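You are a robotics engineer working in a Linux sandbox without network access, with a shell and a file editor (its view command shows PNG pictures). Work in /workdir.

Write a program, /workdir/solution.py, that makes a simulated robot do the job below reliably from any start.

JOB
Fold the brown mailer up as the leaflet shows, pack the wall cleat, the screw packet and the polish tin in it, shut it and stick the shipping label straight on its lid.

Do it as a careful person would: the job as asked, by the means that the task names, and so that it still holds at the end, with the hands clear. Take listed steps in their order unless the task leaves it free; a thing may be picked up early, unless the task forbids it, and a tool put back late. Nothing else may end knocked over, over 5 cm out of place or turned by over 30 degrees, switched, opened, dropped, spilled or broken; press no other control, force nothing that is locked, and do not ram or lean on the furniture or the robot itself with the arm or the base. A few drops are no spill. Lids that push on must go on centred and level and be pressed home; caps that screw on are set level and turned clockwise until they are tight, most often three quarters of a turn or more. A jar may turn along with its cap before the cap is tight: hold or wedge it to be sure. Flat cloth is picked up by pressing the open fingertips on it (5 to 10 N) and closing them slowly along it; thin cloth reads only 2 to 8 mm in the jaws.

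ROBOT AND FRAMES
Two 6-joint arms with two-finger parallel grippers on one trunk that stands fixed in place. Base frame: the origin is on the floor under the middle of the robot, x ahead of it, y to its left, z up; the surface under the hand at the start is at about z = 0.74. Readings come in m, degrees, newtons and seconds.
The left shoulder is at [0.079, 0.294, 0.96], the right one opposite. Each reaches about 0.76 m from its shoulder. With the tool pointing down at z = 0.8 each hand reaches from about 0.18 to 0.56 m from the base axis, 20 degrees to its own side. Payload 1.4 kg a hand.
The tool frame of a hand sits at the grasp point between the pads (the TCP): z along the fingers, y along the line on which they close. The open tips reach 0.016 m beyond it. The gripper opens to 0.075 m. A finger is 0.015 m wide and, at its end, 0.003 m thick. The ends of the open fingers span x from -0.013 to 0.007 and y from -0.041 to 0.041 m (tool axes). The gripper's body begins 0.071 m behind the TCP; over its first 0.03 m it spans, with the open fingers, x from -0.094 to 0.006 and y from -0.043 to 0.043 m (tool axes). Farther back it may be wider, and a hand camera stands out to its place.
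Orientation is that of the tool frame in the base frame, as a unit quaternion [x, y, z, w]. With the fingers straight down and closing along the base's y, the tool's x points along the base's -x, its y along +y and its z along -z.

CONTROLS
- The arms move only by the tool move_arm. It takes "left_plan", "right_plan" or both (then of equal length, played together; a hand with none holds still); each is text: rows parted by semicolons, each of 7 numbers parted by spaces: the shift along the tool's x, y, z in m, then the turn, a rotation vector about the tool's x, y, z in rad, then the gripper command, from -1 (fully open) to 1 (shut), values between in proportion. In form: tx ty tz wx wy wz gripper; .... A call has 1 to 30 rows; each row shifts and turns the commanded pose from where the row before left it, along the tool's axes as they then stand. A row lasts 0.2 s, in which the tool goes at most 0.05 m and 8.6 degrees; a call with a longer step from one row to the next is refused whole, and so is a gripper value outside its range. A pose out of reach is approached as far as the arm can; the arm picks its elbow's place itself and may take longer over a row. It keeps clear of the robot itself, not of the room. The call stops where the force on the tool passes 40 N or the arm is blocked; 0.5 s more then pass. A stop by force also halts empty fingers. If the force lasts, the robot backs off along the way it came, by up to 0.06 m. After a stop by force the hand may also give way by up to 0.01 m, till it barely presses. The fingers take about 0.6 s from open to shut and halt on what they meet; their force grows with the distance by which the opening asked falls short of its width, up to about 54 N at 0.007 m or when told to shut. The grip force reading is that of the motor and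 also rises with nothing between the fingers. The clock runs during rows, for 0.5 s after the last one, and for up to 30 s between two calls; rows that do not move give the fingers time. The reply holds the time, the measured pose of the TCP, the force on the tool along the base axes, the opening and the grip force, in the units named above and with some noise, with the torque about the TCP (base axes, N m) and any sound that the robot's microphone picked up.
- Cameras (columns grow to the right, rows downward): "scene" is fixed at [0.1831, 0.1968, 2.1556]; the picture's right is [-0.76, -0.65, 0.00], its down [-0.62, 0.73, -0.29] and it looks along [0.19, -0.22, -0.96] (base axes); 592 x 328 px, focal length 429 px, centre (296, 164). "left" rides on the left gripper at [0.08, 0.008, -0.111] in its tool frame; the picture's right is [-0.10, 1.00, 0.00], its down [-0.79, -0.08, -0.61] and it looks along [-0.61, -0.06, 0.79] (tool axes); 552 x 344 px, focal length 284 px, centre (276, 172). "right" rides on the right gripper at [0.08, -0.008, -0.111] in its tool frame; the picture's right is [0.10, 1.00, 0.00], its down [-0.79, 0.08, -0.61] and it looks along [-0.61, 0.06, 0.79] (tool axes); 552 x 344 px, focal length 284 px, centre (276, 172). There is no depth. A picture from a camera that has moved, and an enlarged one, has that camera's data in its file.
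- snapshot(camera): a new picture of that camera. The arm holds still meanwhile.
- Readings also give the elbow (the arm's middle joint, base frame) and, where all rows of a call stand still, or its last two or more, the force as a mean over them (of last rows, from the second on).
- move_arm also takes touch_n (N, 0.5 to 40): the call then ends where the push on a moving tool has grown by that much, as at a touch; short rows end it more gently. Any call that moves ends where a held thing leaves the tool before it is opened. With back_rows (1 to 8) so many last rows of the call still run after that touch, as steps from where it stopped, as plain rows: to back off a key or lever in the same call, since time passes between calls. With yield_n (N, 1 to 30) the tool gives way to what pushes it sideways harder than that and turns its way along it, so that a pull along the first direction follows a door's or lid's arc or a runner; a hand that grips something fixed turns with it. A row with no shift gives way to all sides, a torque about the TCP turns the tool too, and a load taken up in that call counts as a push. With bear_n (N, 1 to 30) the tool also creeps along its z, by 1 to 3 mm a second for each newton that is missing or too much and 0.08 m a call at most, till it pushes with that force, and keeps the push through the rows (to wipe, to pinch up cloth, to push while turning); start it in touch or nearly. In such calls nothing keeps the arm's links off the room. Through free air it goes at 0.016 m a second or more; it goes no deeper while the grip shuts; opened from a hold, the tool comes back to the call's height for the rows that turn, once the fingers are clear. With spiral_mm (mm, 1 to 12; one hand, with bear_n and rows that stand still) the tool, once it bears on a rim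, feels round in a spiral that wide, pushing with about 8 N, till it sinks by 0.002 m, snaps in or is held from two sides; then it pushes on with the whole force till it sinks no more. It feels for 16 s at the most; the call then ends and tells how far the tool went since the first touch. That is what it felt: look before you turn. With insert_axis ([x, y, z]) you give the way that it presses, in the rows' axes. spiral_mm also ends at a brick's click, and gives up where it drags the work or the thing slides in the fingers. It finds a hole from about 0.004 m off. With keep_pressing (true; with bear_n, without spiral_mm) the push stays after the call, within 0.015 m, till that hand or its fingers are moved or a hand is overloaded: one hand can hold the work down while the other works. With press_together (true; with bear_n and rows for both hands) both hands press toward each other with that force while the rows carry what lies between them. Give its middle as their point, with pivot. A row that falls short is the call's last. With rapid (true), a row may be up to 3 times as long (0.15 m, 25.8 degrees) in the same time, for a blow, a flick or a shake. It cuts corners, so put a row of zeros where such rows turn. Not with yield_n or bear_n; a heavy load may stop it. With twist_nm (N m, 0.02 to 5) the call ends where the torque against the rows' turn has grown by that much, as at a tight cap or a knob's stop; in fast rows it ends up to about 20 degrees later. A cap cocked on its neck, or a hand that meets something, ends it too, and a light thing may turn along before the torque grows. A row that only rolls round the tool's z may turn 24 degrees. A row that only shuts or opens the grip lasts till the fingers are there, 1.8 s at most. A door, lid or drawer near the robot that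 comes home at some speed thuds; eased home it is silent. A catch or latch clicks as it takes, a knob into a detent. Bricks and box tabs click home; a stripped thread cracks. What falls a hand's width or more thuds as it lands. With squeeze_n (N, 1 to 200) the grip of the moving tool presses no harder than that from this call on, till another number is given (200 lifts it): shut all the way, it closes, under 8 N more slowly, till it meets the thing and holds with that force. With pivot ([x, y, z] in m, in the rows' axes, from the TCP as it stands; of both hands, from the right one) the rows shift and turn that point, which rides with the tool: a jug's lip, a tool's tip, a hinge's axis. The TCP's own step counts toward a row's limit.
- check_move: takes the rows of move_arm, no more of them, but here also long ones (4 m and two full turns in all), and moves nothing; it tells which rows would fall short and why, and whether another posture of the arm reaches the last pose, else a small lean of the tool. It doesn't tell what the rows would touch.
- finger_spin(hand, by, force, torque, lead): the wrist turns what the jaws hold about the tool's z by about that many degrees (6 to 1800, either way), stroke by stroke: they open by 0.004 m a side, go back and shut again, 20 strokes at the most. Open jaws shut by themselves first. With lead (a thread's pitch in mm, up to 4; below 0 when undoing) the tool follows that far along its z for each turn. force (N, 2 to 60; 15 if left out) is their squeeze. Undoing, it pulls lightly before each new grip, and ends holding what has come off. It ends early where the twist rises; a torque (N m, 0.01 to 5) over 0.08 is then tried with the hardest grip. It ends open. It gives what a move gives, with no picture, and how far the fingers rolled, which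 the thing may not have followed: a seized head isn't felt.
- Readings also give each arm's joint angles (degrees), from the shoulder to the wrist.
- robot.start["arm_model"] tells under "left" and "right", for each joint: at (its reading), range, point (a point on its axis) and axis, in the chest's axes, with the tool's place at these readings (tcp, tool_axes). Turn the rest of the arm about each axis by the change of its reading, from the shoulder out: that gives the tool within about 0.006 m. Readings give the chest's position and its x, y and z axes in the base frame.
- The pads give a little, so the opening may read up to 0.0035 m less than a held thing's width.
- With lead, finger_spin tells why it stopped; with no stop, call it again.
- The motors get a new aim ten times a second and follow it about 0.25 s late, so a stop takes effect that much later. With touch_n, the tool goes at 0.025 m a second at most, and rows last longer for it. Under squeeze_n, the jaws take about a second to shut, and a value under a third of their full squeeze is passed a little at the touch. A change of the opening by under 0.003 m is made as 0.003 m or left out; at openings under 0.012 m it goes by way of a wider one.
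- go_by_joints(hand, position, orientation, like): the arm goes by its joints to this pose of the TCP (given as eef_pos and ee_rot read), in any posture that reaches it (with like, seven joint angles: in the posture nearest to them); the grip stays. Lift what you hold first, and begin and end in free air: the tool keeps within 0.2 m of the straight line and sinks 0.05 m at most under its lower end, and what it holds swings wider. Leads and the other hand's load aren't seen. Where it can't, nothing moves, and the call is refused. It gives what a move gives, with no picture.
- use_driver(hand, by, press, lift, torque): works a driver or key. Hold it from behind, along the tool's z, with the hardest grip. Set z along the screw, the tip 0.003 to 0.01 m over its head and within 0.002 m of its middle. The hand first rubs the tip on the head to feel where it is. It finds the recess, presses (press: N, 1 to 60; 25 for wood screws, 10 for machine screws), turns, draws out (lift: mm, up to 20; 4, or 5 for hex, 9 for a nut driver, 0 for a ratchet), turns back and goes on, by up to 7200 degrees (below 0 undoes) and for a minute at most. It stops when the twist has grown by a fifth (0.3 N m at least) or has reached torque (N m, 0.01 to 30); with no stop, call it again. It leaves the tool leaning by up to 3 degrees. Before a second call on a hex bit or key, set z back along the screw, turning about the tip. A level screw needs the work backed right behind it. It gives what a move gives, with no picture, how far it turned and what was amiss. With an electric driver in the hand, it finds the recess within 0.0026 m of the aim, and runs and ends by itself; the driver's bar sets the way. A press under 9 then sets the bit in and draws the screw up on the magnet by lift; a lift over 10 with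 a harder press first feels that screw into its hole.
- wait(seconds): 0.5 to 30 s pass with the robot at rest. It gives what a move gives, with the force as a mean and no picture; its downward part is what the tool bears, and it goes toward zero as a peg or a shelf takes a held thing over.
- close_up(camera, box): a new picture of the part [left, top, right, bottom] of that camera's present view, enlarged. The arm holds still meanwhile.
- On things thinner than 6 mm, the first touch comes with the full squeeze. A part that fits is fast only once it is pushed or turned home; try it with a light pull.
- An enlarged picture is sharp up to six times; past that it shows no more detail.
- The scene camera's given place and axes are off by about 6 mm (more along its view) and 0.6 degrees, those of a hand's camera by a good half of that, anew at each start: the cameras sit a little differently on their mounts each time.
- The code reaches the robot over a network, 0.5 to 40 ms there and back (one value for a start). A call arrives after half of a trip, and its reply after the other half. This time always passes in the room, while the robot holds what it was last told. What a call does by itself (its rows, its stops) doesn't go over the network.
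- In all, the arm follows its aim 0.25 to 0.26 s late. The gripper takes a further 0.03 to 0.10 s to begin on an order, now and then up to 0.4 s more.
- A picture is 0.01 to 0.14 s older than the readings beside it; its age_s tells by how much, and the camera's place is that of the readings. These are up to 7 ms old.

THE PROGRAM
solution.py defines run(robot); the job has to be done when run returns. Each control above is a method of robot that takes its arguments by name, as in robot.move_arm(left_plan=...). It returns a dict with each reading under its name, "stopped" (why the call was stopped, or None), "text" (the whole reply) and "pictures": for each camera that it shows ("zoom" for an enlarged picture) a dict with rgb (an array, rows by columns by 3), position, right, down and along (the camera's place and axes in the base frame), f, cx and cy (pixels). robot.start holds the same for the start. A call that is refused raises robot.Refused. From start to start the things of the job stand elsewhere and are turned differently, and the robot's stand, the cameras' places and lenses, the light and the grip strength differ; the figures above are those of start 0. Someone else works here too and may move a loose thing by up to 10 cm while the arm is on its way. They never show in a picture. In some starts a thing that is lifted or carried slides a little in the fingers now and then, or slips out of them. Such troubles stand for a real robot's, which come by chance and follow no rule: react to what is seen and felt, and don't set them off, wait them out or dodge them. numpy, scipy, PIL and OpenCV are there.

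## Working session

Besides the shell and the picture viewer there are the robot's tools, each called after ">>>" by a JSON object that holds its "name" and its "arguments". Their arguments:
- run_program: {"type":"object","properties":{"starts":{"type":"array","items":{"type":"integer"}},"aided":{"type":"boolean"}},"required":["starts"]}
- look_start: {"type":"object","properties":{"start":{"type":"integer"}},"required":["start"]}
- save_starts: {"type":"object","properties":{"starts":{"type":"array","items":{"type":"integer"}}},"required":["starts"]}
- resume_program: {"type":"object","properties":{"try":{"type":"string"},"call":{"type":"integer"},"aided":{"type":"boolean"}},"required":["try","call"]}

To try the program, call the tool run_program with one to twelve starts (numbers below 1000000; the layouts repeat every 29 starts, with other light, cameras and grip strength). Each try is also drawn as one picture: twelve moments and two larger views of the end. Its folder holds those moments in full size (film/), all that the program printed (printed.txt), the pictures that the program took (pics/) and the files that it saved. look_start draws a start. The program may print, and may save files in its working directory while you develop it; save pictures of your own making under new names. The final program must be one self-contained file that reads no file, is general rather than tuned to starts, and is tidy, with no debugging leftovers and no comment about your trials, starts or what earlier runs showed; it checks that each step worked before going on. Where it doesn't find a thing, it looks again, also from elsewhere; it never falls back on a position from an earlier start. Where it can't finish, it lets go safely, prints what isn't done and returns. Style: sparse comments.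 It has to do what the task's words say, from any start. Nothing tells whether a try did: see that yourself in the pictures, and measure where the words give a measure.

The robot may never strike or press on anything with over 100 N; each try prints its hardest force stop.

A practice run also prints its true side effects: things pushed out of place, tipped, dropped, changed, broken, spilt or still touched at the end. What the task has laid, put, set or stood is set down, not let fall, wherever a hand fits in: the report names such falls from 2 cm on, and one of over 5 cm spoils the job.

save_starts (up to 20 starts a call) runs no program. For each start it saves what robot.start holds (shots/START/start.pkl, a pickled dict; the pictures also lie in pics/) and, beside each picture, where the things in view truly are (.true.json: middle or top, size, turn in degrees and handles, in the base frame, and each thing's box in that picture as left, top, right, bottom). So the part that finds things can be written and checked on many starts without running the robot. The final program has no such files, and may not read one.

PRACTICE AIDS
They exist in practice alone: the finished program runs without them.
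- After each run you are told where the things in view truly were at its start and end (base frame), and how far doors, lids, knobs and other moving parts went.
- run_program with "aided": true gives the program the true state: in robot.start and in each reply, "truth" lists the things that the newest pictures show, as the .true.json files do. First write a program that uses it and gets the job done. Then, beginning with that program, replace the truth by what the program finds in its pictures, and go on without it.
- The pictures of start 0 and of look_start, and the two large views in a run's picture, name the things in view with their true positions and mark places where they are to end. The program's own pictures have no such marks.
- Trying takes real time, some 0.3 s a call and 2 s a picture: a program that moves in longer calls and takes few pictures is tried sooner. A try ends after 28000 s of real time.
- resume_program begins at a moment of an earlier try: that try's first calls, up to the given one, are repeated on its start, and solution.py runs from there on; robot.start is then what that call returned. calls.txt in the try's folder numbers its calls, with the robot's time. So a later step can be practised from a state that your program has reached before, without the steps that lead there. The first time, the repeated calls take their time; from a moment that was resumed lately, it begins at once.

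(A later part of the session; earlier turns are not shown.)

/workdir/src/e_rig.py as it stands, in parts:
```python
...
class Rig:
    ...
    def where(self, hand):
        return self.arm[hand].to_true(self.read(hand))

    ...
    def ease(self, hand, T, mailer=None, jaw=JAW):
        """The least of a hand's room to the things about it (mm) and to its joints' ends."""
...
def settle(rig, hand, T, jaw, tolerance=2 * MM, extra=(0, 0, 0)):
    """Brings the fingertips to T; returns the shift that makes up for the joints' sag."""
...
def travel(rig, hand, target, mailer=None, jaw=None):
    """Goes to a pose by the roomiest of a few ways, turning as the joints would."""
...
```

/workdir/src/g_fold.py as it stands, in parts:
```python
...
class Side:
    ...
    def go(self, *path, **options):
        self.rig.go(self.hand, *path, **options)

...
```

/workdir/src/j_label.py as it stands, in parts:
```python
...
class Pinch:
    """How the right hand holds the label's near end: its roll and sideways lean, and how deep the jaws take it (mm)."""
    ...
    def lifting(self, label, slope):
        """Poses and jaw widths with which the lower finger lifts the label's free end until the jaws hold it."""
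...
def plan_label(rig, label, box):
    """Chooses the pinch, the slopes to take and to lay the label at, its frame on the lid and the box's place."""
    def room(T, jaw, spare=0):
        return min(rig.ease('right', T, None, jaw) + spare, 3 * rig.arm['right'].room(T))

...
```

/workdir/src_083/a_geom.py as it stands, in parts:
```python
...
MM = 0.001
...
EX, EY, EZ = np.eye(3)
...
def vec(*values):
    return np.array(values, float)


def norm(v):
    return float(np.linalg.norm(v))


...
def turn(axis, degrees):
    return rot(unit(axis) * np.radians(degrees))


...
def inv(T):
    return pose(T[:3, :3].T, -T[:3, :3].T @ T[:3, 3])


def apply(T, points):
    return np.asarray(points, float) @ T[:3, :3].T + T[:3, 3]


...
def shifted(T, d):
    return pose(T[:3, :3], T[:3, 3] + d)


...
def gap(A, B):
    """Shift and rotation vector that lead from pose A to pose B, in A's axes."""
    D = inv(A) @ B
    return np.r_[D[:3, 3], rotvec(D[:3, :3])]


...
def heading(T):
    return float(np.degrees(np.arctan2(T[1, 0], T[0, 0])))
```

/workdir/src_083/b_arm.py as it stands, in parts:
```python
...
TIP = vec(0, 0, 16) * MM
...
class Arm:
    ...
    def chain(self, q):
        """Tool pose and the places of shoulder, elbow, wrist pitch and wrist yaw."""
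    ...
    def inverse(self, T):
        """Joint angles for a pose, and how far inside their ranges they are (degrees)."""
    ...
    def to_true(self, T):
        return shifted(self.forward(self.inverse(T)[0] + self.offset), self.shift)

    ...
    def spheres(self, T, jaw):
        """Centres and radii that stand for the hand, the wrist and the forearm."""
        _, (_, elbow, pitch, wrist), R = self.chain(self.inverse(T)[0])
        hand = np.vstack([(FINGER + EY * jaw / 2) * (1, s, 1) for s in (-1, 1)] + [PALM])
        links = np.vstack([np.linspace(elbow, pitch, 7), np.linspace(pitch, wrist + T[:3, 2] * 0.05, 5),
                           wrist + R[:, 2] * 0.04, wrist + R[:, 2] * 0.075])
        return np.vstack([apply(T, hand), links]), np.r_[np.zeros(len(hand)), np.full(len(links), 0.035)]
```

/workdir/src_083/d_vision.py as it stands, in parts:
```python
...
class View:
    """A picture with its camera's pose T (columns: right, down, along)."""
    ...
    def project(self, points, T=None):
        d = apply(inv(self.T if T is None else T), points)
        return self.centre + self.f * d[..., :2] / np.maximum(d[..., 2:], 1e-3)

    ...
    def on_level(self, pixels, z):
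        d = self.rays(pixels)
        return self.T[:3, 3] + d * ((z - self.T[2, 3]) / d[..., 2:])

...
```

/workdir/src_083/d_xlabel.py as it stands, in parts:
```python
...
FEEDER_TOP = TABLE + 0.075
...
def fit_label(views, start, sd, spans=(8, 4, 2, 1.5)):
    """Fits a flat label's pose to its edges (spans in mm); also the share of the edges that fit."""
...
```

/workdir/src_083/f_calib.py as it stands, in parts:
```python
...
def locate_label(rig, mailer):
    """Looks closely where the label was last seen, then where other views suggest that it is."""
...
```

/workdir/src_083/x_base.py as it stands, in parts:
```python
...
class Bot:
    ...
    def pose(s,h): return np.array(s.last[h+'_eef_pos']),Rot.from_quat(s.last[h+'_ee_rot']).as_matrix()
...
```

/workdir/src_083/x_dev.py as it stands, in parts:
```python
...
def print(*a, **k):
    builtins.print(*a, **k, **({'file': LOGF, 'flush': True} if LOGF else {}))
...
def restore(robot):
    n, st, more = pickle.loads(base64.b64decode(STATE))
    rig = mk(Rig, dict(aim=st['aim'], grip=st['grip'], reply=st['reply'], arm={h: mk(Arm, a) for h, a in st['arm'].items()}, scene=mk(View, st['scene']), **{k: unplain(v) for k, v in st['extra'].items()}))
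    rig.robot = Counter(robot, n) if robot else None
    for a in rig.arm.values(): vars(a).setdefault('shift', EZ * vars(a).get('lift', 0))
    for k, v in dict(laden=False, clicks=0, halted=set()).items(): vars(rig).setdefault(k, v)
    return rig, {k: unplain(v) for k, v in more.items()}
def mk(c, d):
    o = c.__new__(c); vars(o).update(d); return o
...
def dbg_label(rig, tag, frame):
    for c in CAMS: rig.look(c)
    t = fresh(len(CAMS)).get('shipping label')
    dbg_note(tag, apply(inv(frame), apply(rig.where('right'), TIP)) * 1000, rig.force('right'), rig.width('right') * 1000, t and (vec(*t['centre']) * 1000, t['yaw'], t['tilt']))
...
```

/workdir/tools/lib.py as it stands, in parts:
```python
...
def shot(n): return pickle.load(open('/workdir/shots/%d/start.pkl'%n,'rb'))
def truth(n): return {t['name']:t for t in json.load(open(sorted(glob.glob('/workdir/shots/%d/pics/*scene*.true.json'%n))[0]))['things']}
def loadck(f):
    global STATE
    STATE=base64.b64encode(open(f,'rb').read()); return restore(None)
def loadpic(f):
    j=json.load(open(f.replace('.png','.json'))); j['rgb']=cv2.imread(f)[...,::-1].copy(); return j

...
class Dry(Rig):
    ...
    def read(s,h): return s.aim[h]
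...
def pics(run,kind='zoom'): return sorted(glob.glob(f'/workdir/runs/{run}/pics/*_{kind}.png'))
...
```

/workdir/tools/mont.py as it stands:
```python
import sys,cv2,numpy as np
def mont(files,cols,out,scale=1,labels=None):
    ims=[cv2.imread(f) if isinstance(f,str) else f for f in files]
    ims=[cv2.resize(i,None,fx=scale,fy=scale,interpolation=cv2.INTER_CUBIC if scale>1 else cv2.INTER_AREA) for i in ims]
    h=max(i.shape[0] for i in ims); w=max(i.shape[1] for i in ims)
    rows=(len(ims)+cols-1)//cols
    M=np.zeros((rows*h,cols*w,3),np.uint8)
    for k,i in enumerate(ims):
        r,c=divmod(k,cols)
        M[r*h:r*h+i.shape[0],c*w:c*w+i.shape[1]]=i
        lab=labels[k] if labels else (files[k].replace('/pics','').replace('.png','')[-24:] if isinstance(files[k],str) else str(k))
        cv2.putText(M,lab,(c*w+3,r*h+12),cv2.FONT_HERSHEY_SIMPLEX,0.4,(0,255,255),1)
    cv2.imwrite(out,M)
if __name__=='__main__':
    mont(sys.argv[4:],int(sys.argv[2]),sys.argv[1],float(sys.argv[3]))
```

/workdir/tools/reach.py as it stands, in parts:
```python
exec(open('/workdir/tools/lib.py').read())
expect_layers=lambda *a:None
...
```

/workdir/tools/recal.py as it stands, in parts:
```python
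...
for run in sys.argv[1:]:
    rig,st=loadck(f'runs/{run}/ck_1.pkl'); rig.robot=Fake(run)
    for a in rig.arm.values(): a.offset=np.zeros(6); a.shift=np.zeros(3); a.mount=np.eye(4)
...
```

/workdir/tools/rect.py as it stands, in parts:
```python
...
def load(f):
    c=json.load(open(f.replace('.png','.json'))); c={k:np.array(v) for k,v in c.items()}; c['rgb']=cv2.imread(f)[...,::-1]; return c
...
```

View /tmp/a.png

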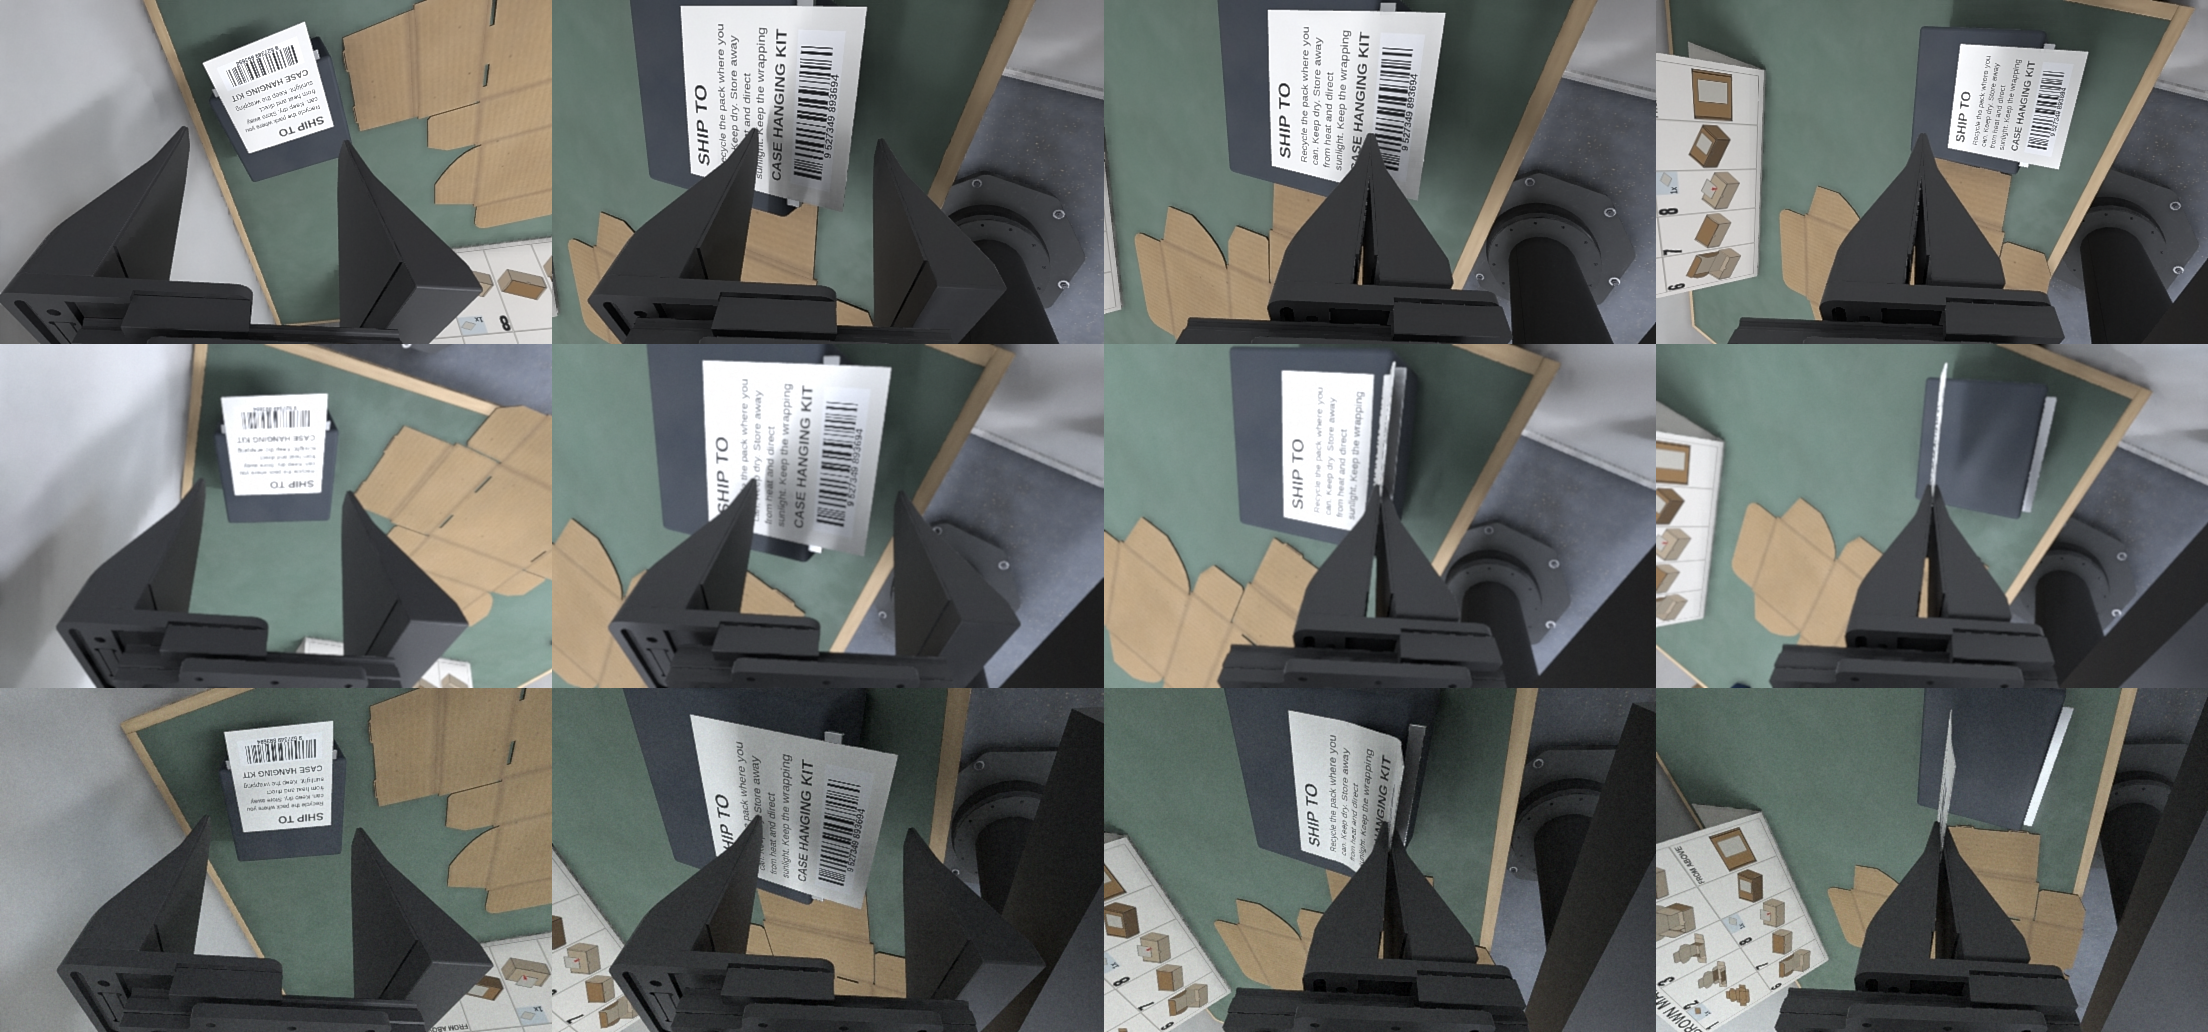

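```bash
cd /workdir && sed -n 80,140p tools/lib.py; sed -n 1,60p src/d_vision.py
```

```text
        for zz,col in ((0,(110,150,200)),(CARD,(130,190,235))): face(apply(T,np.c_[o,np.full(len(o),zz)]),col)
    for h,T,w in hands:
        col=(200,120,120) if h=='left' else (120,120,210)
        ol=[(6,16),(-6,16),(-22,0),(-58,-35),(-94,-54),(-94,-64),(6,-64)]
        for s in (-1,1): prism(T,[vec(x,s*w*500,z)*MM for x,z in ol],[vec(x,s*(w*500+2.5+(16-z)*17.5/71),z)*MM for x,z in ol],col)
        box(T,(-94,-45,-95),(6,45,-64),col); box(T,(-70,-26,-190),(-18,26,-95),col); box(T,(66,-14,-125),(94,14,-97),(60,60,60)); box(T,(-18,-4,-115),(66,4,-107),(60,60,60))
    cv2.putText(im,label,(3,size[1]-5),cv2.FONT_HERSHEY_SIMPLEX,0.4,(255,255,255),1)
    return im
ARMS={h:Arm(h,shot(16)) for h in HANDS}

class Dry(Rig):
    """offline rig: prints least room and gaps per call"""
    def __init__(s,m=None,skip=(),quiet=False):
        s.arm={h:Arm(h,shot(16)) for h in HANDS}; s.aim={h:parked(h) for h in HANDS}; s.grip=dict.fromkeys(HANDS,-1.0); s.m=m; s.skip=skip; s.n=0; s.worst={}; s.quiet=quiet; s.shots=[]; s.bench=None
    def read(s,h): return s.aim[h]
    def force(s,h): return vec(0,0,getattr(s,"fz",18))
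    def width(s,h): return (1-s.grip[h])/2*JAW
    def play(s,tracks,**o):
        W={}
        for k in range(max(map(len,tracks.values()))):
            ws={h:s.width(h) for h in HANDS}
            for h,t in tracks.items():
                s.aim[h]=t[k][0]; ws[h]=(1-t[k][1])/2*JAW
            r={}
            for h in tracks:
                r.update({h[0]+':'+a:b for a,b in report(s.arm[h],s.aim[h],ws[h],s.m,s.skip,fingers=False).items()})
            r['arms']=arms_gap(s.arm,s.aim,ws)
            for a,b in r.items(): W[a]=min(W.get(a,1e9),b); s.worst[a]=min(s.worst.get(a,1e9),b)
        s.n+=1; s.shots.append([(h,s.aim[h].copy(),s.width(h)) for h in HANDS])
        bad={a:b for a,b in W.items() if b<(8 if 'room' in a else 20)}
        if bad and not s.quiet: print(' ',s.n,fmt(bad))
def dbg(*a,**k): pass
def dbl(*a,**k): pass
Dry.pause=lambda s,t:None
Dry.where=lambda s,h:s.goal(h)
def layout(n):
    s=shot(n); t=truth(n); p=s['pictures']['scene']; b=Bench([View(p,balance(p['rgb']))])
    for k in [n]+[k for k in map(int,os.listdir('/workdir/shots')) if k%29==n%29]:
        l=truth(k).get('shipping label')
        if l: break
    b.label=pose(turn(EZ,l['yaw']),l['centre']); m=t['brown mailer']
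    b.items={k:on_table(*t[k]['centre'][:2],t[k]['yaw']+90*(t[k]['size'][0]>t[k]['size'][1])) for k in ITEMS if k in t}
    return b,Mailer(on_table(*m['centre'][:2],m['yaw'])),b.items
def dbg_note(*a,**k): pass
dbg_travel=dbg_seen=dbg_item=dbg_label=dbg_note
def overlay(v,m,col=(0,255,255)):
    im=np.ascontiguousarray(v.rgb.clip(0,255).astype(np.uint8)[...,::-1])
    for c in m.corners().values(): cv2.polylines(im,[np.round(v.project(c)*16).astype(np.int32)],True,col,1,cv2.LINE_AA,4)
    return im
def pics(run,kind='zoom'): return sorted(glob.glob(f'/workdir/runs/{run}/pics/*_{kind}.png'))
def sview(rig,f):
    v=View(loadpic(f),rig.gain['scene']); v.T=rig.scene.T; return v

# ---------------------------------------------------------------- seeing

MAT = vec(77, 90, 81)  # the colour to which the table's green mat is balanced


def greenness(rgb):
    return 1 - (rgb[..., 0] + rgb[..., 2] + 4) / (2 * rgb[..., 1] + 4)


def balance(rgb):
    """Channel gains that take out a camera's colour cast, or None where it sees too little of the mat."""
    smooth = cv2.GaussianBlur(rgb.astype(np.float32), (0, 0), 2)
    mat = smooth[(greenness(smooth) > 0.08) & (smooth[..., 1] > 0.5 * np.median(smooth[..., 1]))]
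    return MAT / np.median(mat, 0) if len(mat) > 4000 else None


class View:
    """A picture with its camera's pose T (columns: right, down, along)."""

    def __init__(self, picture, gain=None):
        self.rgb = picture['rgb'].astype(np.float32) * np.float32(1 if gain is None else gain)
        self.f, self.centre = picture['f'], vec(picture['cx'], picture['cy'])
        u, _, vt = np.linalg.svd(np.c_[picture['right'], picture['down'], picture['along']])
        self.given = pose(u @ vt, picture['position'])
        self.T = self.given
        self.size = vec(*self.rgb.shape[1::-1])
        smooth = cv2.GaussianBlur(self.rgb, (0, 0), 0.7)
        self.light = smooth.mean(2)
        self.warm = (smooth[..., 0] - smooth[..., 1]) / (self.light + 10)
        self.yellow = (smooth[..., 1] - smooth[..., 2]) / (self.light + 10)
        self.green = greenness(cv2.GaussianBlur(self.rgb, (0, 0), 1.2))

    def project(self, points, T=None):
        d = apply(inv(self.T if T is None else T), points)
        return self.centre + self.f * d[..., :2] / np.maximum(d[..., 2:], 1e-3)

    def rays(self, pixels):
        d = (np.asarray(pixels, float) - self.centre) / self.f
        return np.concatenate([d, np.ones(d.shape[:-1] + (1,))], -1) @ self.T[:3, :3].T

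    def on_level(self, pixels, z):
        d = self.rays(pixels)
        return self.T[:3, 3] + d * ((z - self.T[2, 3]) / d[..., 2:])

    def sample(self, image, pixels, outside=np.nan):
        return map_coordinates(image, [pixels[..., 1] - 0.5, pixels[..., 0] - 0.5], order=1, cval=outside)


def grid(low, high, step, z):
    x, y = np.meshgrid(np.arange(low[0], high[0], step), np.arange(low[1], high[1], step))
    return np.stack([x, y, np.full_like(x, z)], -1)


def stencil(outlines, yaw, step, half):
    shape = np.zeros((2 * half + 1,) * 2, np.uint8)
    for outline in outlines:
        corners = outline @ turn(EZ, yaw)[:2, :2].T / step + half
        cv2.fillPoly(shape, [np.round(corners * 16).astype(np.int32)], 1, shift=4)
    return shape.astype(np.float32)
```

```bash
cd /workdir && cat > /tmp/t1.py <<'E'
exec(open('/workdir/tools/lib.py').read())
def hview(rig,f,cam='right'):
    v=View(loadpic(f),rig.gain[cam]); arm=rig.arm[cam]
    v.read=v.given@inv(arm.camera); v.hand=arm.to_true(v.read); v.T=v.hand@arm.camera@arm.mount; return v
for s in (9,12,18,19,20,22,23,25,28):
    run=f'084_start{s}'
    rig,st=loadck(f'runs/{run}/ck_1.pkl')
    f=[p for p in pics(run,'right') if int(p.split('/')[-1][:3])>55]
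    v0=hview(rig,f[0]); v=hview(rig,f[1])
    l0,sh=fit_label([v0],rig.bench.label,vec(0.015,0.015,0.002,0.008,0.008,0.15),(20,12,6,3,2))
    l0=pose(turn(EZ,heading(l0)),v0.on_level(v0.project(l0[:3,3]),FEEDER_TOP))
    l,sh=fit_label([v],l0,vec(0.005,0.005,0.004,0.015,0.015,0.02),(8,5,3,2))
    g=gap(l0,l)
    t=[x for x in json.load(open(f[1].replace('.png','.true.json')))['things'] if x['name']=='shipping label'] if os.path.exists(f[1].replace('.png','.true.json')) else None
    print(s,round(sh,2),g[:3]*1000,np.degrees(g[3:]),'near edge',apply(inv(l0),apply(l,vec(-0.016,-0.05,0)))*1000)
E
python3 /tmp/t1.py; grep -h 'plan\|ready\|pinched\|in hand' runs/084_start{9,12,18,19,20,22,23,25,28}/log.txt
```

```text
9 0.88 [3.7 0.4 1.1] [ 0.3 -0.5 -0.3] near edge [-12.6 -49.5   0.7]
12 0.54 [-1.9  2.6  3.4] [-0.  -0.6  0. ] near edge [-17.9 -47.4   3.3]
18 0.89 [0.6 3.2 1.3] [ 0.8 -0.2 -0.2] near edge [-15.6 -46.8   0.6]
19 0.88 [-2.1  1.4  0.7] [ 0.7 -0.4 -0.2] near edge [-18.3 -48.6  -0. ]
20 0.81 [-0.2  0.9  0. ] [-0.1 -0.1  0.1] near edge [-16.1 -49.2   0.1]
22 0.54 [ 1.9  1.3 -0.7] [-0.6 -0.1  0.3] near edge [-13.8 -48.7  -0.2]
23 0.88 [-0.9  2.7  1.2] [ 0.9 -0.6  0.1] near edge [-16.8 -47.3   0.2]
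25 0.89 [-3.6  1.6 -0.1] [ 0.3 -0.5 -0. ] near edge [-19.7 -48.4  -0.5]
28 0.86 [-2.8  2.  -0.5] [-0.2 -0.   0.8] near edge [-18.1 -48.2  -0.3]
[49] plan 90 -20 70 45 0.00 [378.   0.] -90.0
[54] ready [-15.5 -24.5  -1.7] [-1.   0.6 -0.8] 75.1 [ 331. -395.  815.] -73.0 0
[58] pinched [-15.1 -21.5  18.3] [2.6 0.3 0. ] 0.30 [ 341. -391.  831.] -73.0 0
[66] in hand 0.80 [ -8.7 -17.1   5.4] [-1.5  0.6  1. ]
[49] plan 90 -20 65 45 0.00 [378.   0.] -90.0
[55] ready [-15.9 -31.1  -1.1] [ 3.5  1.2 -1.3] 58.0 [ 352. -382.  815.] -80.0 0
[59] pinched [-18.4 -23.4  16.1] [ 2.4 -0.5 -0.2] 0.00 [ 352. -382.  815.] -80.0 0
[65] in hand 0.04 [-0.1 16.5  0.1] [-0.1 -0.3  1.8]
[66] in hand 0.00 [0. 0. 0.] [0. 0. 0.]
[49] plan 90 -20 55 45 0.00 [378.   0.] -90.0
[53] ready [-16.5 -42.5  -1. ] [0.4 1.1 2.3] 41.0 [ 400. -392.  815.] -70.0 0
[57] pinched [-16.8 -26.4  15.5] [1.2 1.5 1. ] 0.20 [ 407. -391.  829.] -71.0 0
[65] in hand 0.90 [ 1.3  0.1 -4.2] [-0.8 -0.2 -0.4]
[49] plan 90 -20 55 45 0.00 [378.   0.] -90.0
[54] ready [-16.3 -41.3  -0.8] [-3.5 -0.2  1. ] 41.0 [ 394. -358.  815.] -76.0 0
[58] pinched [-15.8 -25.1  14.6] [1.2 0.9 0.4] 0.30 [ 400. -357.  829.] -76.0 0
[66] in hand 0.89 [-1.7 -2.7 -2.5] [-1.1  0.3  0.1]
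[52] plan -90 -20 70 45 0.00 [430.   0.] -50.0
[59] ready [-15.5 -24.7  -2.6] [ 1.4 -1.6  0.2] 75.0 [ 310. -445.  815.] -61.0 0
[63] pinched [-11.5 -23.9  18.8] [ 3.4 -2.3 -0.1] 0.30 [ 319. -440.  831.] -61.0 0
[71] in hand 0.90 [-5.3 -1.9 -3.1] [-1.3 -0.1  0.5]
[47] plan -90 -20 65 45 0.00 [430.   0.] -50.0
[52] ready [-16.3 -31.2  -1.4] [-0.8 -0.4  3. ] 58.1 [ 340. -440.  815.] -67.0 0
[56] pinched [-14.1 -22.4  16.3] [ 2.3 -1.5  0.8] 0.30 [ 349. -436.  830.] -67.0 0
[64] in hand 0.81 [-2.7  0.2 -3.7] [-1.4 -0.2 -0.3]
[49] plan 90 -20 65 45 0.00 [378.   0.] -90.0
[53] ready [-16.  -32.7  -1.6] [0.  0.1 1.2] 57.9 [ 263. -363.  815.] -118.0 0
[57] pinched [-17.6 -22.1  16.5] [ 3.3  0.4 -0.2] 0.30 [ 271. -367.  831.] -118.0 0
[64] in hand 0.81 [-0.6 -2.6 -4.6] [-0.9  0.6 -2.2]
[49] plan 90 0 70 45 0.00 [378.   0.] -90.0
[54] ready [ -0.1 -24.9  -2.5] [-2.6  0.7 -0.3] 75.0 [ 281. -387.  815.] -102.0 0
[58] pinched [ -0.3 -16.7  19.2] [ 2.3 -1.4  0.1] 0.10 [ 291. -389.  837.] -102.0 21
[66] in hand 0.42 [-3.   3.5 -0.7] [-3.  -3.  -0.4]
[67] in hand 0.00 [0. 0. 0.] [0. 0. 0.]
[49] plan -90 -20 45 45 0.00 [430.   23.9] -50.0
[56] ready [-16.  -46.7  -0.2] [ 0.3 -0.7  2.4] 31.0 [ 484. -352.  815.] -58.0 0
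[60] pinched [-13.8 -28.8  13.8] [ 0.5 -0.7  2.4] 0.30 [ 488. -350.  827.] -58.0 0
[68] in hand 0.91 [-5.4 -1.4 -2.9] [-1.3 -0.1  0.4]
```

```bash
cd /workdir && ls runs/084_start12 runs/084_start12/film; sed -n 50,64p runs/084_start12/calls.txt | cut -c1-200; cat tools/build.py; python3 - <<'E'
exec(open('/workdir/tools/lib.py').read())
for s in (12,22):
  rig,st=loadck(f'runs/084_start{s}/ck_1.pkl')
  L=pickle.load(open(f'runs/084_start{s}/log.pkl','rb'))
  for n,aim,r,o in L[-9:]:
    rig.reply=r
    print(n,apply(inv(rig.bench.label),apply(rig.where('right'),TIP))*1000,r['right_grip_width'],r['right_finger_force'],r['time_s'],r['stopped'])
E
```

```text
runs/084_start12:
calls.txt
ck_1.pkl
film
film.png
log.pkl
log.txt
pics
printed.txt
solution.py

runs/084_start12/film:
00_0s.png
01_2s.png
02_9s.png
03_14s.png
04_27s.png
05_32s.png
06_45s.png
07_49s.png
08_62s.png
09_70s.png
10_85s.png
11_85s.png
50 61.9 s move_arm
51 63.6 s move_arm
52 64.5 s move_arm
53 65.4 s move_arm
54 66.3 s move_arm
55 66.4 s snapshot
56 69.7 s move_arm
57 72.2 s move_arm
58 73.8 s move_arm
59 73.8 s snapshot
60 78.7 s move_arm
61 80.0 s move_arm
62 80.0 s snapshot
63 83.6 s move_arm
64 84.7 s move_arm
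import sys,glob,base64,os
os.chdir('/workdir')
src=''.join(open(f).read() for f in sorted(glob.glob('src/[a-w]_*.py')))+open('src/x_dev.py').read()
if len(sys.argv)>2:
    b=open(sys.argv[2],'rb').read(); src+='STATE=%r\n'%base64.b64encode(b).decode()
    import pickletools
    for op,arg,_ in pickletools.genops(b):
        if op.name.startswith('BININT'): print('resume call',arg); break
src+=open(sys.argv[1]).read()
compile(src,'solution.py','exec'); open('solution.py','w').write(src)
53 [-16.  -30.2  -0.7] 0.058 0.0 65.4 None
54 [-15.3 -31.5  -1.1] 0.058 0.1 66.3 None
56 [-16.9 -14.7  16.2] 0.05 0.0 69.7 None
57 [-15.9 -16.9  21. ] 0.012 0.0 72.2 None
58 [-17.8 -23.8  16.1] 0.0 39.2 73.8 None
60 [-16.4  19.4  81.2] 0.0 38.6 78.7 None
61 [-17.1  22.5 129.6] 0.0 38.9 80.0 None
63 [-374.6   85.5  106.6] 0.0 38.9 83.6 None
64 [-373.9   85.7   78.2] 0.0 39.3 84.7 None
53 [-12.5 -14.6  14.3] 0.05 0.1 63.5 None
54 [-13.4 -20.7  17.5] 0.0115 0.2 65.8 None
55 [-13.5 -23.5  16.3] 0.0003 57.8 67.3 None
57 [-12.9  18.8  77.2] 0.0003 57.8 72.3 None
58 [-10.7  19.4 126.6] 0.0003 58.3 73.6 None
60 [-370.6  249.1  106.2] 0.0003 57.6 77.6 None
61 [-370.9  250.3   78. ] 0.0003 58.3 78.7 None
62 [-368.2  251.5   77.3] 0.0003 58.0 79.7 None
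63 [-368.8  252.5   78.9] 0.0003 58.0 80.6 None
```

```bash
cd /workdir && cat > src/x4.py <<'E'
def run(robot):
    global CAMS
    rig, st = restore(robot); st.pop('k'); job = mk(Job, dict(st, rig=rig))
    label = locate_label(rig, job.mailer)
    pinch, slope, lay, spot, place = plan_label(rig, label, job.stations.shutting)
    path = pinch.lifting(label, slope)
    first, jaw = path[0]
    travel(rig, 'right', shifted(first, EZ * 0.04 - first[:3, 2] * 0.04), None, jaw)
    extra = settle(rig, 'right', shifted(first, EZ * 0.015), jaw, 3 * MM)
    extra = settle(rig, 'right', first, jaw, 1.5 * MM, extra)
    CAMS = ('right',)
    for T, jaw in path[1:]:
        rig.go('right', (shifted(T, extra), jaw), step=0.003)
        dbg_label(rig, 'step', label)
E
python3 tools/build.py src/x4.py runs/084_start12/ck_1.pkl
```

```text
resume call 46
```

>>> {"name": "resume_program", "arguments": {"try": "084_start12", "call": 46, "aided": true}}

```text
start 12: the program ran to its end; ended at 80 s after 32 calls; force stops 0; side effects: kit label is still touched; picture: runs/085_start12/film.png
truly, at the start (base frame, m): brown mailer middle [0.356, -0.05, 0.741], turned -82.0 degrees; wall cleat middle [0.343, 0.254, 0.748], turned 101.0 degrees; brown mailer inside top [0.36, -0.049, 0.743], turned -82.0 degrees; screw packet middle [0.514, 0.222, 0.748], turned -135.0 degrees; polish tin middle [0.543, 0.364, 0.748], turned 14.0 degrees; shipping label middle [0.352, -0.382, 0.815], turned -80.0 degrees; brown mailer front wall middle [0.258, -0.064, 0.741], turned to 0.0 degrees (shut 90.0, open 0.0); brown mailer left front ear middle [0.24, 0.064, 0.741], turned to -0.0 degrees (shut 90.0, open 0.0); brown mailer right front ear middle [0.277,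 -0.192, 0.741], turned to 0.0 degrees (shut 90.0, open 0.0); brown mailer left outer wall middle [0.337, 0.087, 0.741], turned to 0.0 degrees (shut 90.0, open 0.0); brown mailer right outer wall middle [0.376, -0.187, 0.741], turned to 0.0 degrees (shut 90.0, open 0.0); brown mailer back wall middle [0.456, -0.036, 0.741], turned to -0.0 degrees (shut 90.0, open 0.0); brown mailer left wall top middle [0.331, 0.124, 0.741], turned to 0.0 degrees (shut 90.0, open 0.0); brown mailer right wall top middle [0.382, -0.224, 0.741], turned to 0.0 degrees (shut 90.0, open 0.0); brown mailer left back ear middle [0.436, 0.092, 0.741], turned to 0.0 degrees (shut 90.0, open 0.0); brown mailer left inner wall middle [0.326, 0.161, 0.741], turned to 0.0 degrees (shut 90.0, open 0.0)
truly, at the end (base frame, m): brown mailer middle [0.356, -0.05, 0.741], turned -82.0 degrees; wall cleat middle [0.343, 0.254, 0.748], turned 101.0 degrees; brown mailer inside top [0.36, -0.049, 0.743], turned -82.0 degrees; screw packet middle [0.514, 0.222, 0.748], turned -135.0 degrees; polish tin middle [0.543, 0.364, 0.748], turned 14.0 degrees; shipping label middle [0.357, -0.381, 0.835], turned -80.0 degrees; label feeder middle [0.385, -0.377, 0.777], turned -80.0 degrees; brown mailer right inner wall middle [0.387, -0.261, 0.741], turned to 0.0 degrees (shut 90.0, open 0.0); brown mailer right wall top middle [0.382, -0.224, 0.741], turned to 0.0 degrees (shut 90.0, open 0.0); brown mailer right front ear middle [0.277, -0.192, 0.741], turned to 0.0 degrees (shut 90.0, open 0.0); brown mailer right outer wall middle [0.376, -0.187, 0.741], turned to 0.0 degrees (shut 90.0, open 0.0); brown mailer right back ear middle [0.473, -0.164, 0.741], turned to 0.0 degrees (shut 90.0, open 0.0);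 brown mailer left inner wall middle [0.326, 0.161, 0.741], turned to 0.0 degrees (shut 90.0, open 0.0); brown mailer left wall top middle [0.331, 0.124, 0.741], turned to 0.0 degrees (shut 90.0, open 0.0); brown mailer front wall middle [0.258, -0.064, 0.741], turned to 0.0 degrees (shut 90.0, open 0.0); brown mailer left outer wall middle [0.337, 0.087, 0.741], turned to 0.0 degrees (shut 90.0, open 0.0)
truly, parts that move: brown mailer front wall turns from 90 (shut) to 0 (open) degrees: 0 at the start, 0 to 0 on the way, 0 at the end; brown mailer left front ear turns from 90 (shut) to 0 (open) degrees: -0 at the start, -0 to -0 on the way, -0 at the end; brown mailer right front ear turns from 90 (shut) to 0 (open) degrees: 0 at the start, 0 to 0 on the way, 0 at the end; brown mailer left outer wall turns from 90 (shut) to 0 (open) degrees: 0 at the start, 0 to 0 on the way, 0 at the end; brown mailer right outer wall turns from 90 (shut) to 0 (open) degrees: 0 at the start, 0 to 0 on the way, 0 at the end; brown mailer back wall turns from 90 (shut) to 0 (open) degrees: -0 at the start, -0 to -0 on the way, -0 at the end; brown mailer left wall top turns from 90 (shut) to 0 (open) degrees: 0 at the start, 0 to 0 on the way, 0 at the end; brown mailer right wall top turns from 90 (shut) to 0 (open) degrees: 0 at the start, 0 to 0 on the way, 0 at the end
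```

```bash
cd /workdir && cat runs/085_start12/log.txt; python3 tools/mont.py /tmp/a.png 4 0.8 $(ls runs/085_start12/pics/*_right.png | tail -12)
```

```text
[49] label 1.00 [ 350.3 -386.8  815. ] [ 349.7 -386.8  815.9] -80.5 [1.4 9.5] [0.352, -0.382, 0.815]
[56] step [-16.  -18.5  -2.5] [-3.3 -0.6  0.9] 58.0 [ 352. -382.  815.] -80.0 0
[58] step [-16.2 -14.2   3.2] [ 0.6 -2.2 -1.7] 58.0 [ 353. -382.  818.] -80.0 0
[60] step [-16.  -12.5   7.9] [-0.8 -0.6 -3.3] 58.0 [ 353. -382.  821.] -80.0 0
[62] step [-16.3 -10.8  12.2] [ 0.6 -1.6 -3.2] 58.0 [ 354. -382.  823.] -80.0 0
[64] step [-15.8 -12.4  16.1] [ 0.3 -0.3 -3.4] 50.0 [ 355. -382.  826.] -80.0 5
[66] step [-16.1 -13.1  18.5] [-0.1 -0.1 -2. ] 41.0 [ 356. -382.  829.] -81.0 19
[68] step [-16.  -13.2  18.6] [ 0.1  0.7 -2.6] 30.9 [ 357. -381.  832.] -81.0 21
[70] step [-16.2 -13.8  20.1] [ 0.3  0.3 -3.6] 22.0 [ 359. -381.  835.] -81.0 27
[72] step [-18.1 -13.3  20.4] [ 3.  -1.1 -2.3] 12.0 [ 361. -381.  837.] -81.0 29
[74] step [-17.9 -16.6  18.7] [-0.4 -0.7  2. ] 8.0 [ 360. -381.  836.] -81.0 28
[76] step [-18.  -17.4  18.4] [ 3.7 -0.4 -0.8] 4.1 [ 359. -381.  836.] -81.0 20
[78] step [-18.  -21.3  16.2] [1.6 0.5 0. ] 0.30 [ 357. -381.  835.] -80.0 17
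```

View /tmp/a.png

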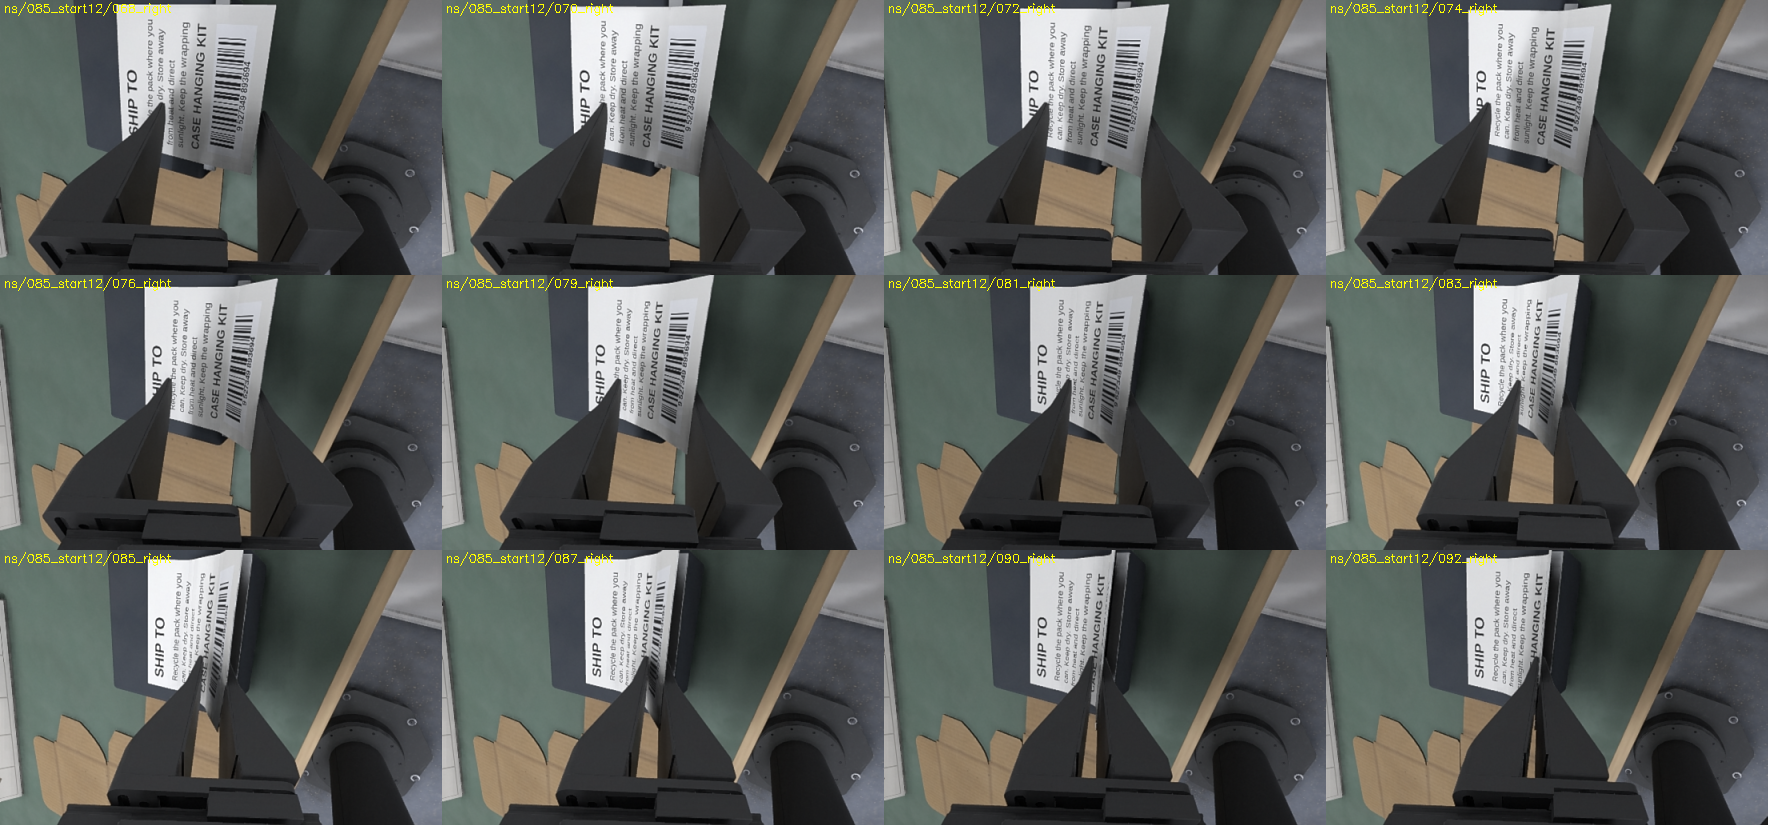

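```bash
cd /workdir && cat > /tmp/t2.py <<'E'
exec(open('/workdir/tools/lib.py').read())
rig,st=loadck('runs/084_start14/ck_1.pkl')
L=pickle.load(open('runs/084_start14/log.pkl','rb'))
arm=rig.arm['right']
def selfgap(T,jaw):
    q=arm.inverse(T)[0]; _,(s,e,p,w),R=arm.chain(q)
    C,r=arm.spheres(T,jaw); C,r=np.vstack([C[:-14],C[-7:]]),np.r_[r[:-14],r[-7:]]
    up=np.linspace(s,e,10); base=np.linspace(arm.base-EZ*0.1,arm.base,5)
    d=lambda P:(np.linalg.norm(C[:,None]-P,axis=2)-r[:,None])
    a,b=d(up),d(base)
    return a.min()*1000,np.unravel_index(a.argmin(),a.shape),b.min()*1000,np.unravel_index(b.argmin(),b.shape),np.degrees(q)
for n,aim,r,o in L[-4:]:
    rig.reply=r; print(n,selfgap(rig.where('right'),0.075),r['text'][:400])
print(len(arm.spheres(np.eye(4),0)[0]), np.degrees(arm.limits))
label=rig.bench.label
for roll, lean, slope in itertools.product((90, -90), (40,20,0, -20, -40, -60), (35, 45, 55, 65, 70, 75,80)):
    pinch=Pinch(roll,lean); P=pinch.lifting(label,slope)
    e=min(rig.ease('right',T,None,j)+12 for T,j in P[::3]); rm=min(3*arm.room(T) for T,j in P[::3])
    if min(e,rm)>0: print(roll,lean,slope,round(e),round(rm),[round(x) for x in selfgap(*P[0])[0:3:2]],selfgap(*P[0])[4])
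E
python3 /tmp/t2.py
```

```text
50 (np.float64(83.93956051626363), (np.int64(143), np.int64(0)), np.float64(100.02693666486263), (np.int64(143), np.int64(3)), array([ 20.2, -18.8, 144.1,  56.1, 114.4, -48.3])) time_s: 61.7
left_eef_pos: [0.271, 0.3192, 0.974]
left_ee_rot: [-0.045, 0.999, 0.003, 0.003]
left_contact_force: [0.7, -0.4, -0.7]
left_ft_torque: [0.06, -0.02, 0.03]
left_grip_width: 0.075
left_finger_force: 0.1
left_joint angles: [-5.0, -3.8, 0.0, 109.6, 73.9, 90.3, 0.2]
left_elbow: [0.062, 0.3001, 1.2231]
right_eef_pos: [0.2173, -0.3402, 0.9088]
right_ee_rot: [-0.528, 0.821, -0.216, -0.024]
rig
51 (np.float64(100.05768454183645), (np.int64(183), np.int64(0)), np.float64(106.27581831579559), (np.int64(143), np.int64(1)), array([ 14.8, -10.1, 154.5,  34.6, 114.5, -54.6])) time_s: 63.5
left_eef_pos: [0.271, 0.3192, 0.974]
left_ee_rot: [-0.045, 0.999, 0.003, 0.003]
left_contact_force: [-0.2, -0.1, 0.3]
left_ft_torque: [0.06, -0.02, 0.02]
left_grip_width: 0.075
left_finger_force: 0.1
left_joint angles: [-5.0, -3.8, 0.0, 109.6, 73.9, 90.3, 0.2]
left_elbow: [0.062, 0.3001, 1.2231]
right_eef_pos: [0.2216, -0.3574, 0.8482]
right_ee_rot: [-0.53, 0.818, -0.22, -0.027]
right
53 (np.float64(104.19306968279524), (np.int64(183), np.int64(0)), np.float64(107.86928756386025), (np.int64(143), np.int64(1)), array([ 14.7,  -8.2, 155.4,  31.6, 114.6, -54.8])) time_s: 64.9
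left_eef_pos: [0.2709, 0.3192, 0.974]
left_ee_rot: [-0.045, 0.999, 0.003, 0.003]
left_contact_force: [0.3, -0.2, 0.1]
left_ft_torque: [0.04, -0.01, 0.03]
left_grip_width: 0.075
left_finger_force: 0.0
left_joint angles: [-5.0, -3.8, 0.0, 109.6, 73.9, 90.3, 0.2]
left_elbow: [0.062, 0.3001, 1.2231]
right_eef_pos: [0.2228, -0.3577, 0.8405]
right_ee_rot: [-0.53, 0.818, -0.221, -0.026]
righ
55 (np.float64(104.10694717741794), (np.int64(183), np.int64(0)), np.float64(107.7738857890082), (np.int64(143), np.int64(1)), array([ 14.7,  -8.2, 155.4,  31.6, 114.6, -54.8])) time_s: 66.4
left_eef_pos: [0.2709, 0.3192, 0.974]
left_ee_rot: [-0.045, 0.999, 0.003, 0.003]
left_contact_force: [0.6, 0.4, -1.0]
left_ft_torque: [0.05, -0.05, 0.08]
left_grip_width: 0.075
left_finger_force: 0.1
left_joint angles: [-5.0, -3.8, 0.0, 109.6, 73.9, 90.3, 0.2]
left_elbow: [0.062, 0.3001, 1.2231]
right_eef_pos: [0.2227, -0.3577, 0.8405]
right_ee_rot: [-0.53, 0.818, -0.221, -0.026]
righ
210 [[-148.  173.]
 [ -88.  118.]
 [   2.  175.]
 [ -88.   88.]
 [   2.  178.]
 [-118.  118.]]
90 0 65 0 9 [42, 61] [ -9.8 -44.7 172.2  27.7  93.4 -82.7]
90 0 70 3 24 [66, 85] [-11.3 -33.3 167.1  26.2  92.2 -83.8]
90 0 75 10 39 [85, 104] [-12.1 -26.5 162.2  29.4  91.5 -84.5]
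90 0 80 14 54 [101, 114] [-12.7 -20.8 157.2  33.7  90.9 -85. ]
90 -20 65 5 32 [81, 89] [ 22.2 -12.1 164.5  22.  121.2 -47.1]
90 -20 70 10 45 [96, 104] [ 17.3  -8.7 160.3  24.1 117.7 -52.3]
90 -20 75 17 56 [108, 109] [ 14.4  -6.4 156.3  28.6 114.8 -55.4]
90 -20 80 22 69 [112, 115] [ 12.   -4.  152.3  33.5 112.2 -58. ]
90 -40 55 8 73 [41, 51] [ 38.4  21.  150.7  33.2 136.2  -9.8]
90 -40 65 20 83 [69, 83] [ 32.   19.7 147.4  35.  131.4 -22.5]
90 -40 70 24 91 [85, 104] [ 28.4  20.2 144.8  36.5 129.3 -28.6]
90 -40 75 26 98 [97, 118] [ 26.3  20.3 142.5  39.6 126.8 -32.8]
90 -40 80 26 105 [108, 122] [ 24.4  20.6 140.1  43.2 124.4 -36.6]
90 -60 35 1 88 [69, 55] [ 40.4  50.  132.   59.1 143.5  34.9]
90 -60 45 12 97 [69, 66] [ 38.2  47.3 132.4  56.1 141.   21.3]
90 -60 55 14 103 [74, 81] [ 35.4  45.4 131.9  54.6 138.4   8.6]
90 -60 65 15 100 [80, 106] [ 31.9  44.5 130.   54.7 136.1  -3.6]
90 -60 70 16 98 [89, 122] [ 29.7  44.6 128.3  55.3 135.3  -9.7]
90 -60 75 16 95 [94, 130] [ 28.7  44.2 127.3  56.7 133.6 -14.5]
90 -60 80 17 91 [99, 132] [ 27.8  43.7 126.4  58.5 131.9 -18.9]
-90 0 75 0 50 [103, 111] [-46.8 -19.8 158.6  28.   82.8  61.9]
-90 0 80 4 64 [110, 117] [-44.1 -15.6 153.9  32.7  85.6  64.1]
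-90 -20 70 3 26 [66, 85] [-14.6 -34.6 166.5  29.2 111.1  93.2]
-90 -20 75 10 41 [85, 105] [-15.1 -27.6 161.5  32.1 110.7  92.9]
-90 -20 80 18 56 [101, 114] [-15.4 -21.7 156.5  36.1 110.4  92.6]
```

```bash
cd /workdir && cat >> /tmp/t2.py <<'E'
def trunk(T,jaw):
    C,r=arm.spheres(T,jaw); g=np.maximum(C[:,0]-0.162,C[:,2]-0.862)-r; return round(g.min()*1000,1),g.argmin(),C[g.argmin()]*1000
print('----')
for n,aim,r,o in L[-4:]:
    rig.reply=r; print(n,trunk(rig.where('right'),0.075),trunk(arm.to_true(aim['right']),0.075),rig.ease('right',rig.where('right')),[l for l in r['text'].split('\n') if 'reach' in l])
for roll,lean,slope in ((90,-20,75),(90,-20,80),(90,-40,65),(90,-40,70),(90,-40,75),(90,0,75)):
    P=Pinch(roll,lean).lifting(label,slope); print(roll,lean,slope,trunk(*P[0]),[round(rig.ease('right',T,None,j)) for T,j in P[::3]])
E
python3 /tmp/t2.py | sed -n '/----/,$p'
```

```text
----
50 (np.float64(21.8), np.int64(79), array([ 183.8, -345.1,  883.4])) (np.float64(22.4), np.int64(79), array([ 184.4, -346.7,  883.4])) 29.800805027610085 []
51 (np.float64(6.7), np.int64(127), array([ 168.7, -336. ,  867.1])) (np.float64(8.4), np.int64(127), array([ 170.4, -337.5,  866.9])) 6.744001226401869 []
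53 (np.float64(4.7), np.int64(135), array([ 166.7, -332.1,  866.7])) (np.float64(4.7), np.int64(135), array([ 166.7, -332.1,  866.7])) 4.696877815837913 ["right hand out of reach, approached as far as the arm can: row 1 (row 1: the arm would meet the robot's body; short by 0.007 m and 1.0 degrees)"]
55 (np.float64(4.7), np.int64(135), array([ 166.6, -332.1,  866.7])) (np.float64(4.7), np.int64(135), array([ 166.6, -332.1,  866.7])) 4.67624037665193 ["right hand out of reach, approached as far as the arm can: row 1 (row 1: the arm would meet the robot's body; short by 0.013 m and 0.0 degrees)"]
90 -20 75 (np.float64(5.0), np.int64(143), array([ 164.7, -329.5,  867. ])) [5, 16, 19, 23, 23]
90 -20 80 (np.float64(10.4), np.int64(135), array([ 172.4, -335.2,  868.5])) [10, 21, 22, 24, 24]
90 -40 65 (np.float64(7.9), np.int64(143), array([ 169.9, -295. ,  845.6])) [8, 17, 13, 16, 12]
90 -40 70 (np.float64(11.7), np.int64(143), array([ 173.7, -296.2,  848.7])) [12, 18, 14, 17, 13]
90 -40 75 (np.float64(15.8), np.int64(143), array([ 177.8, -297.6,  856.9])) [14, 21, 17, 18, 14]
90 0 75 (np.float64(-1.9), np.int64(127), array([ 160.1, -370.7,  853.2])) [-2, 10, 20, 25, 25]
```

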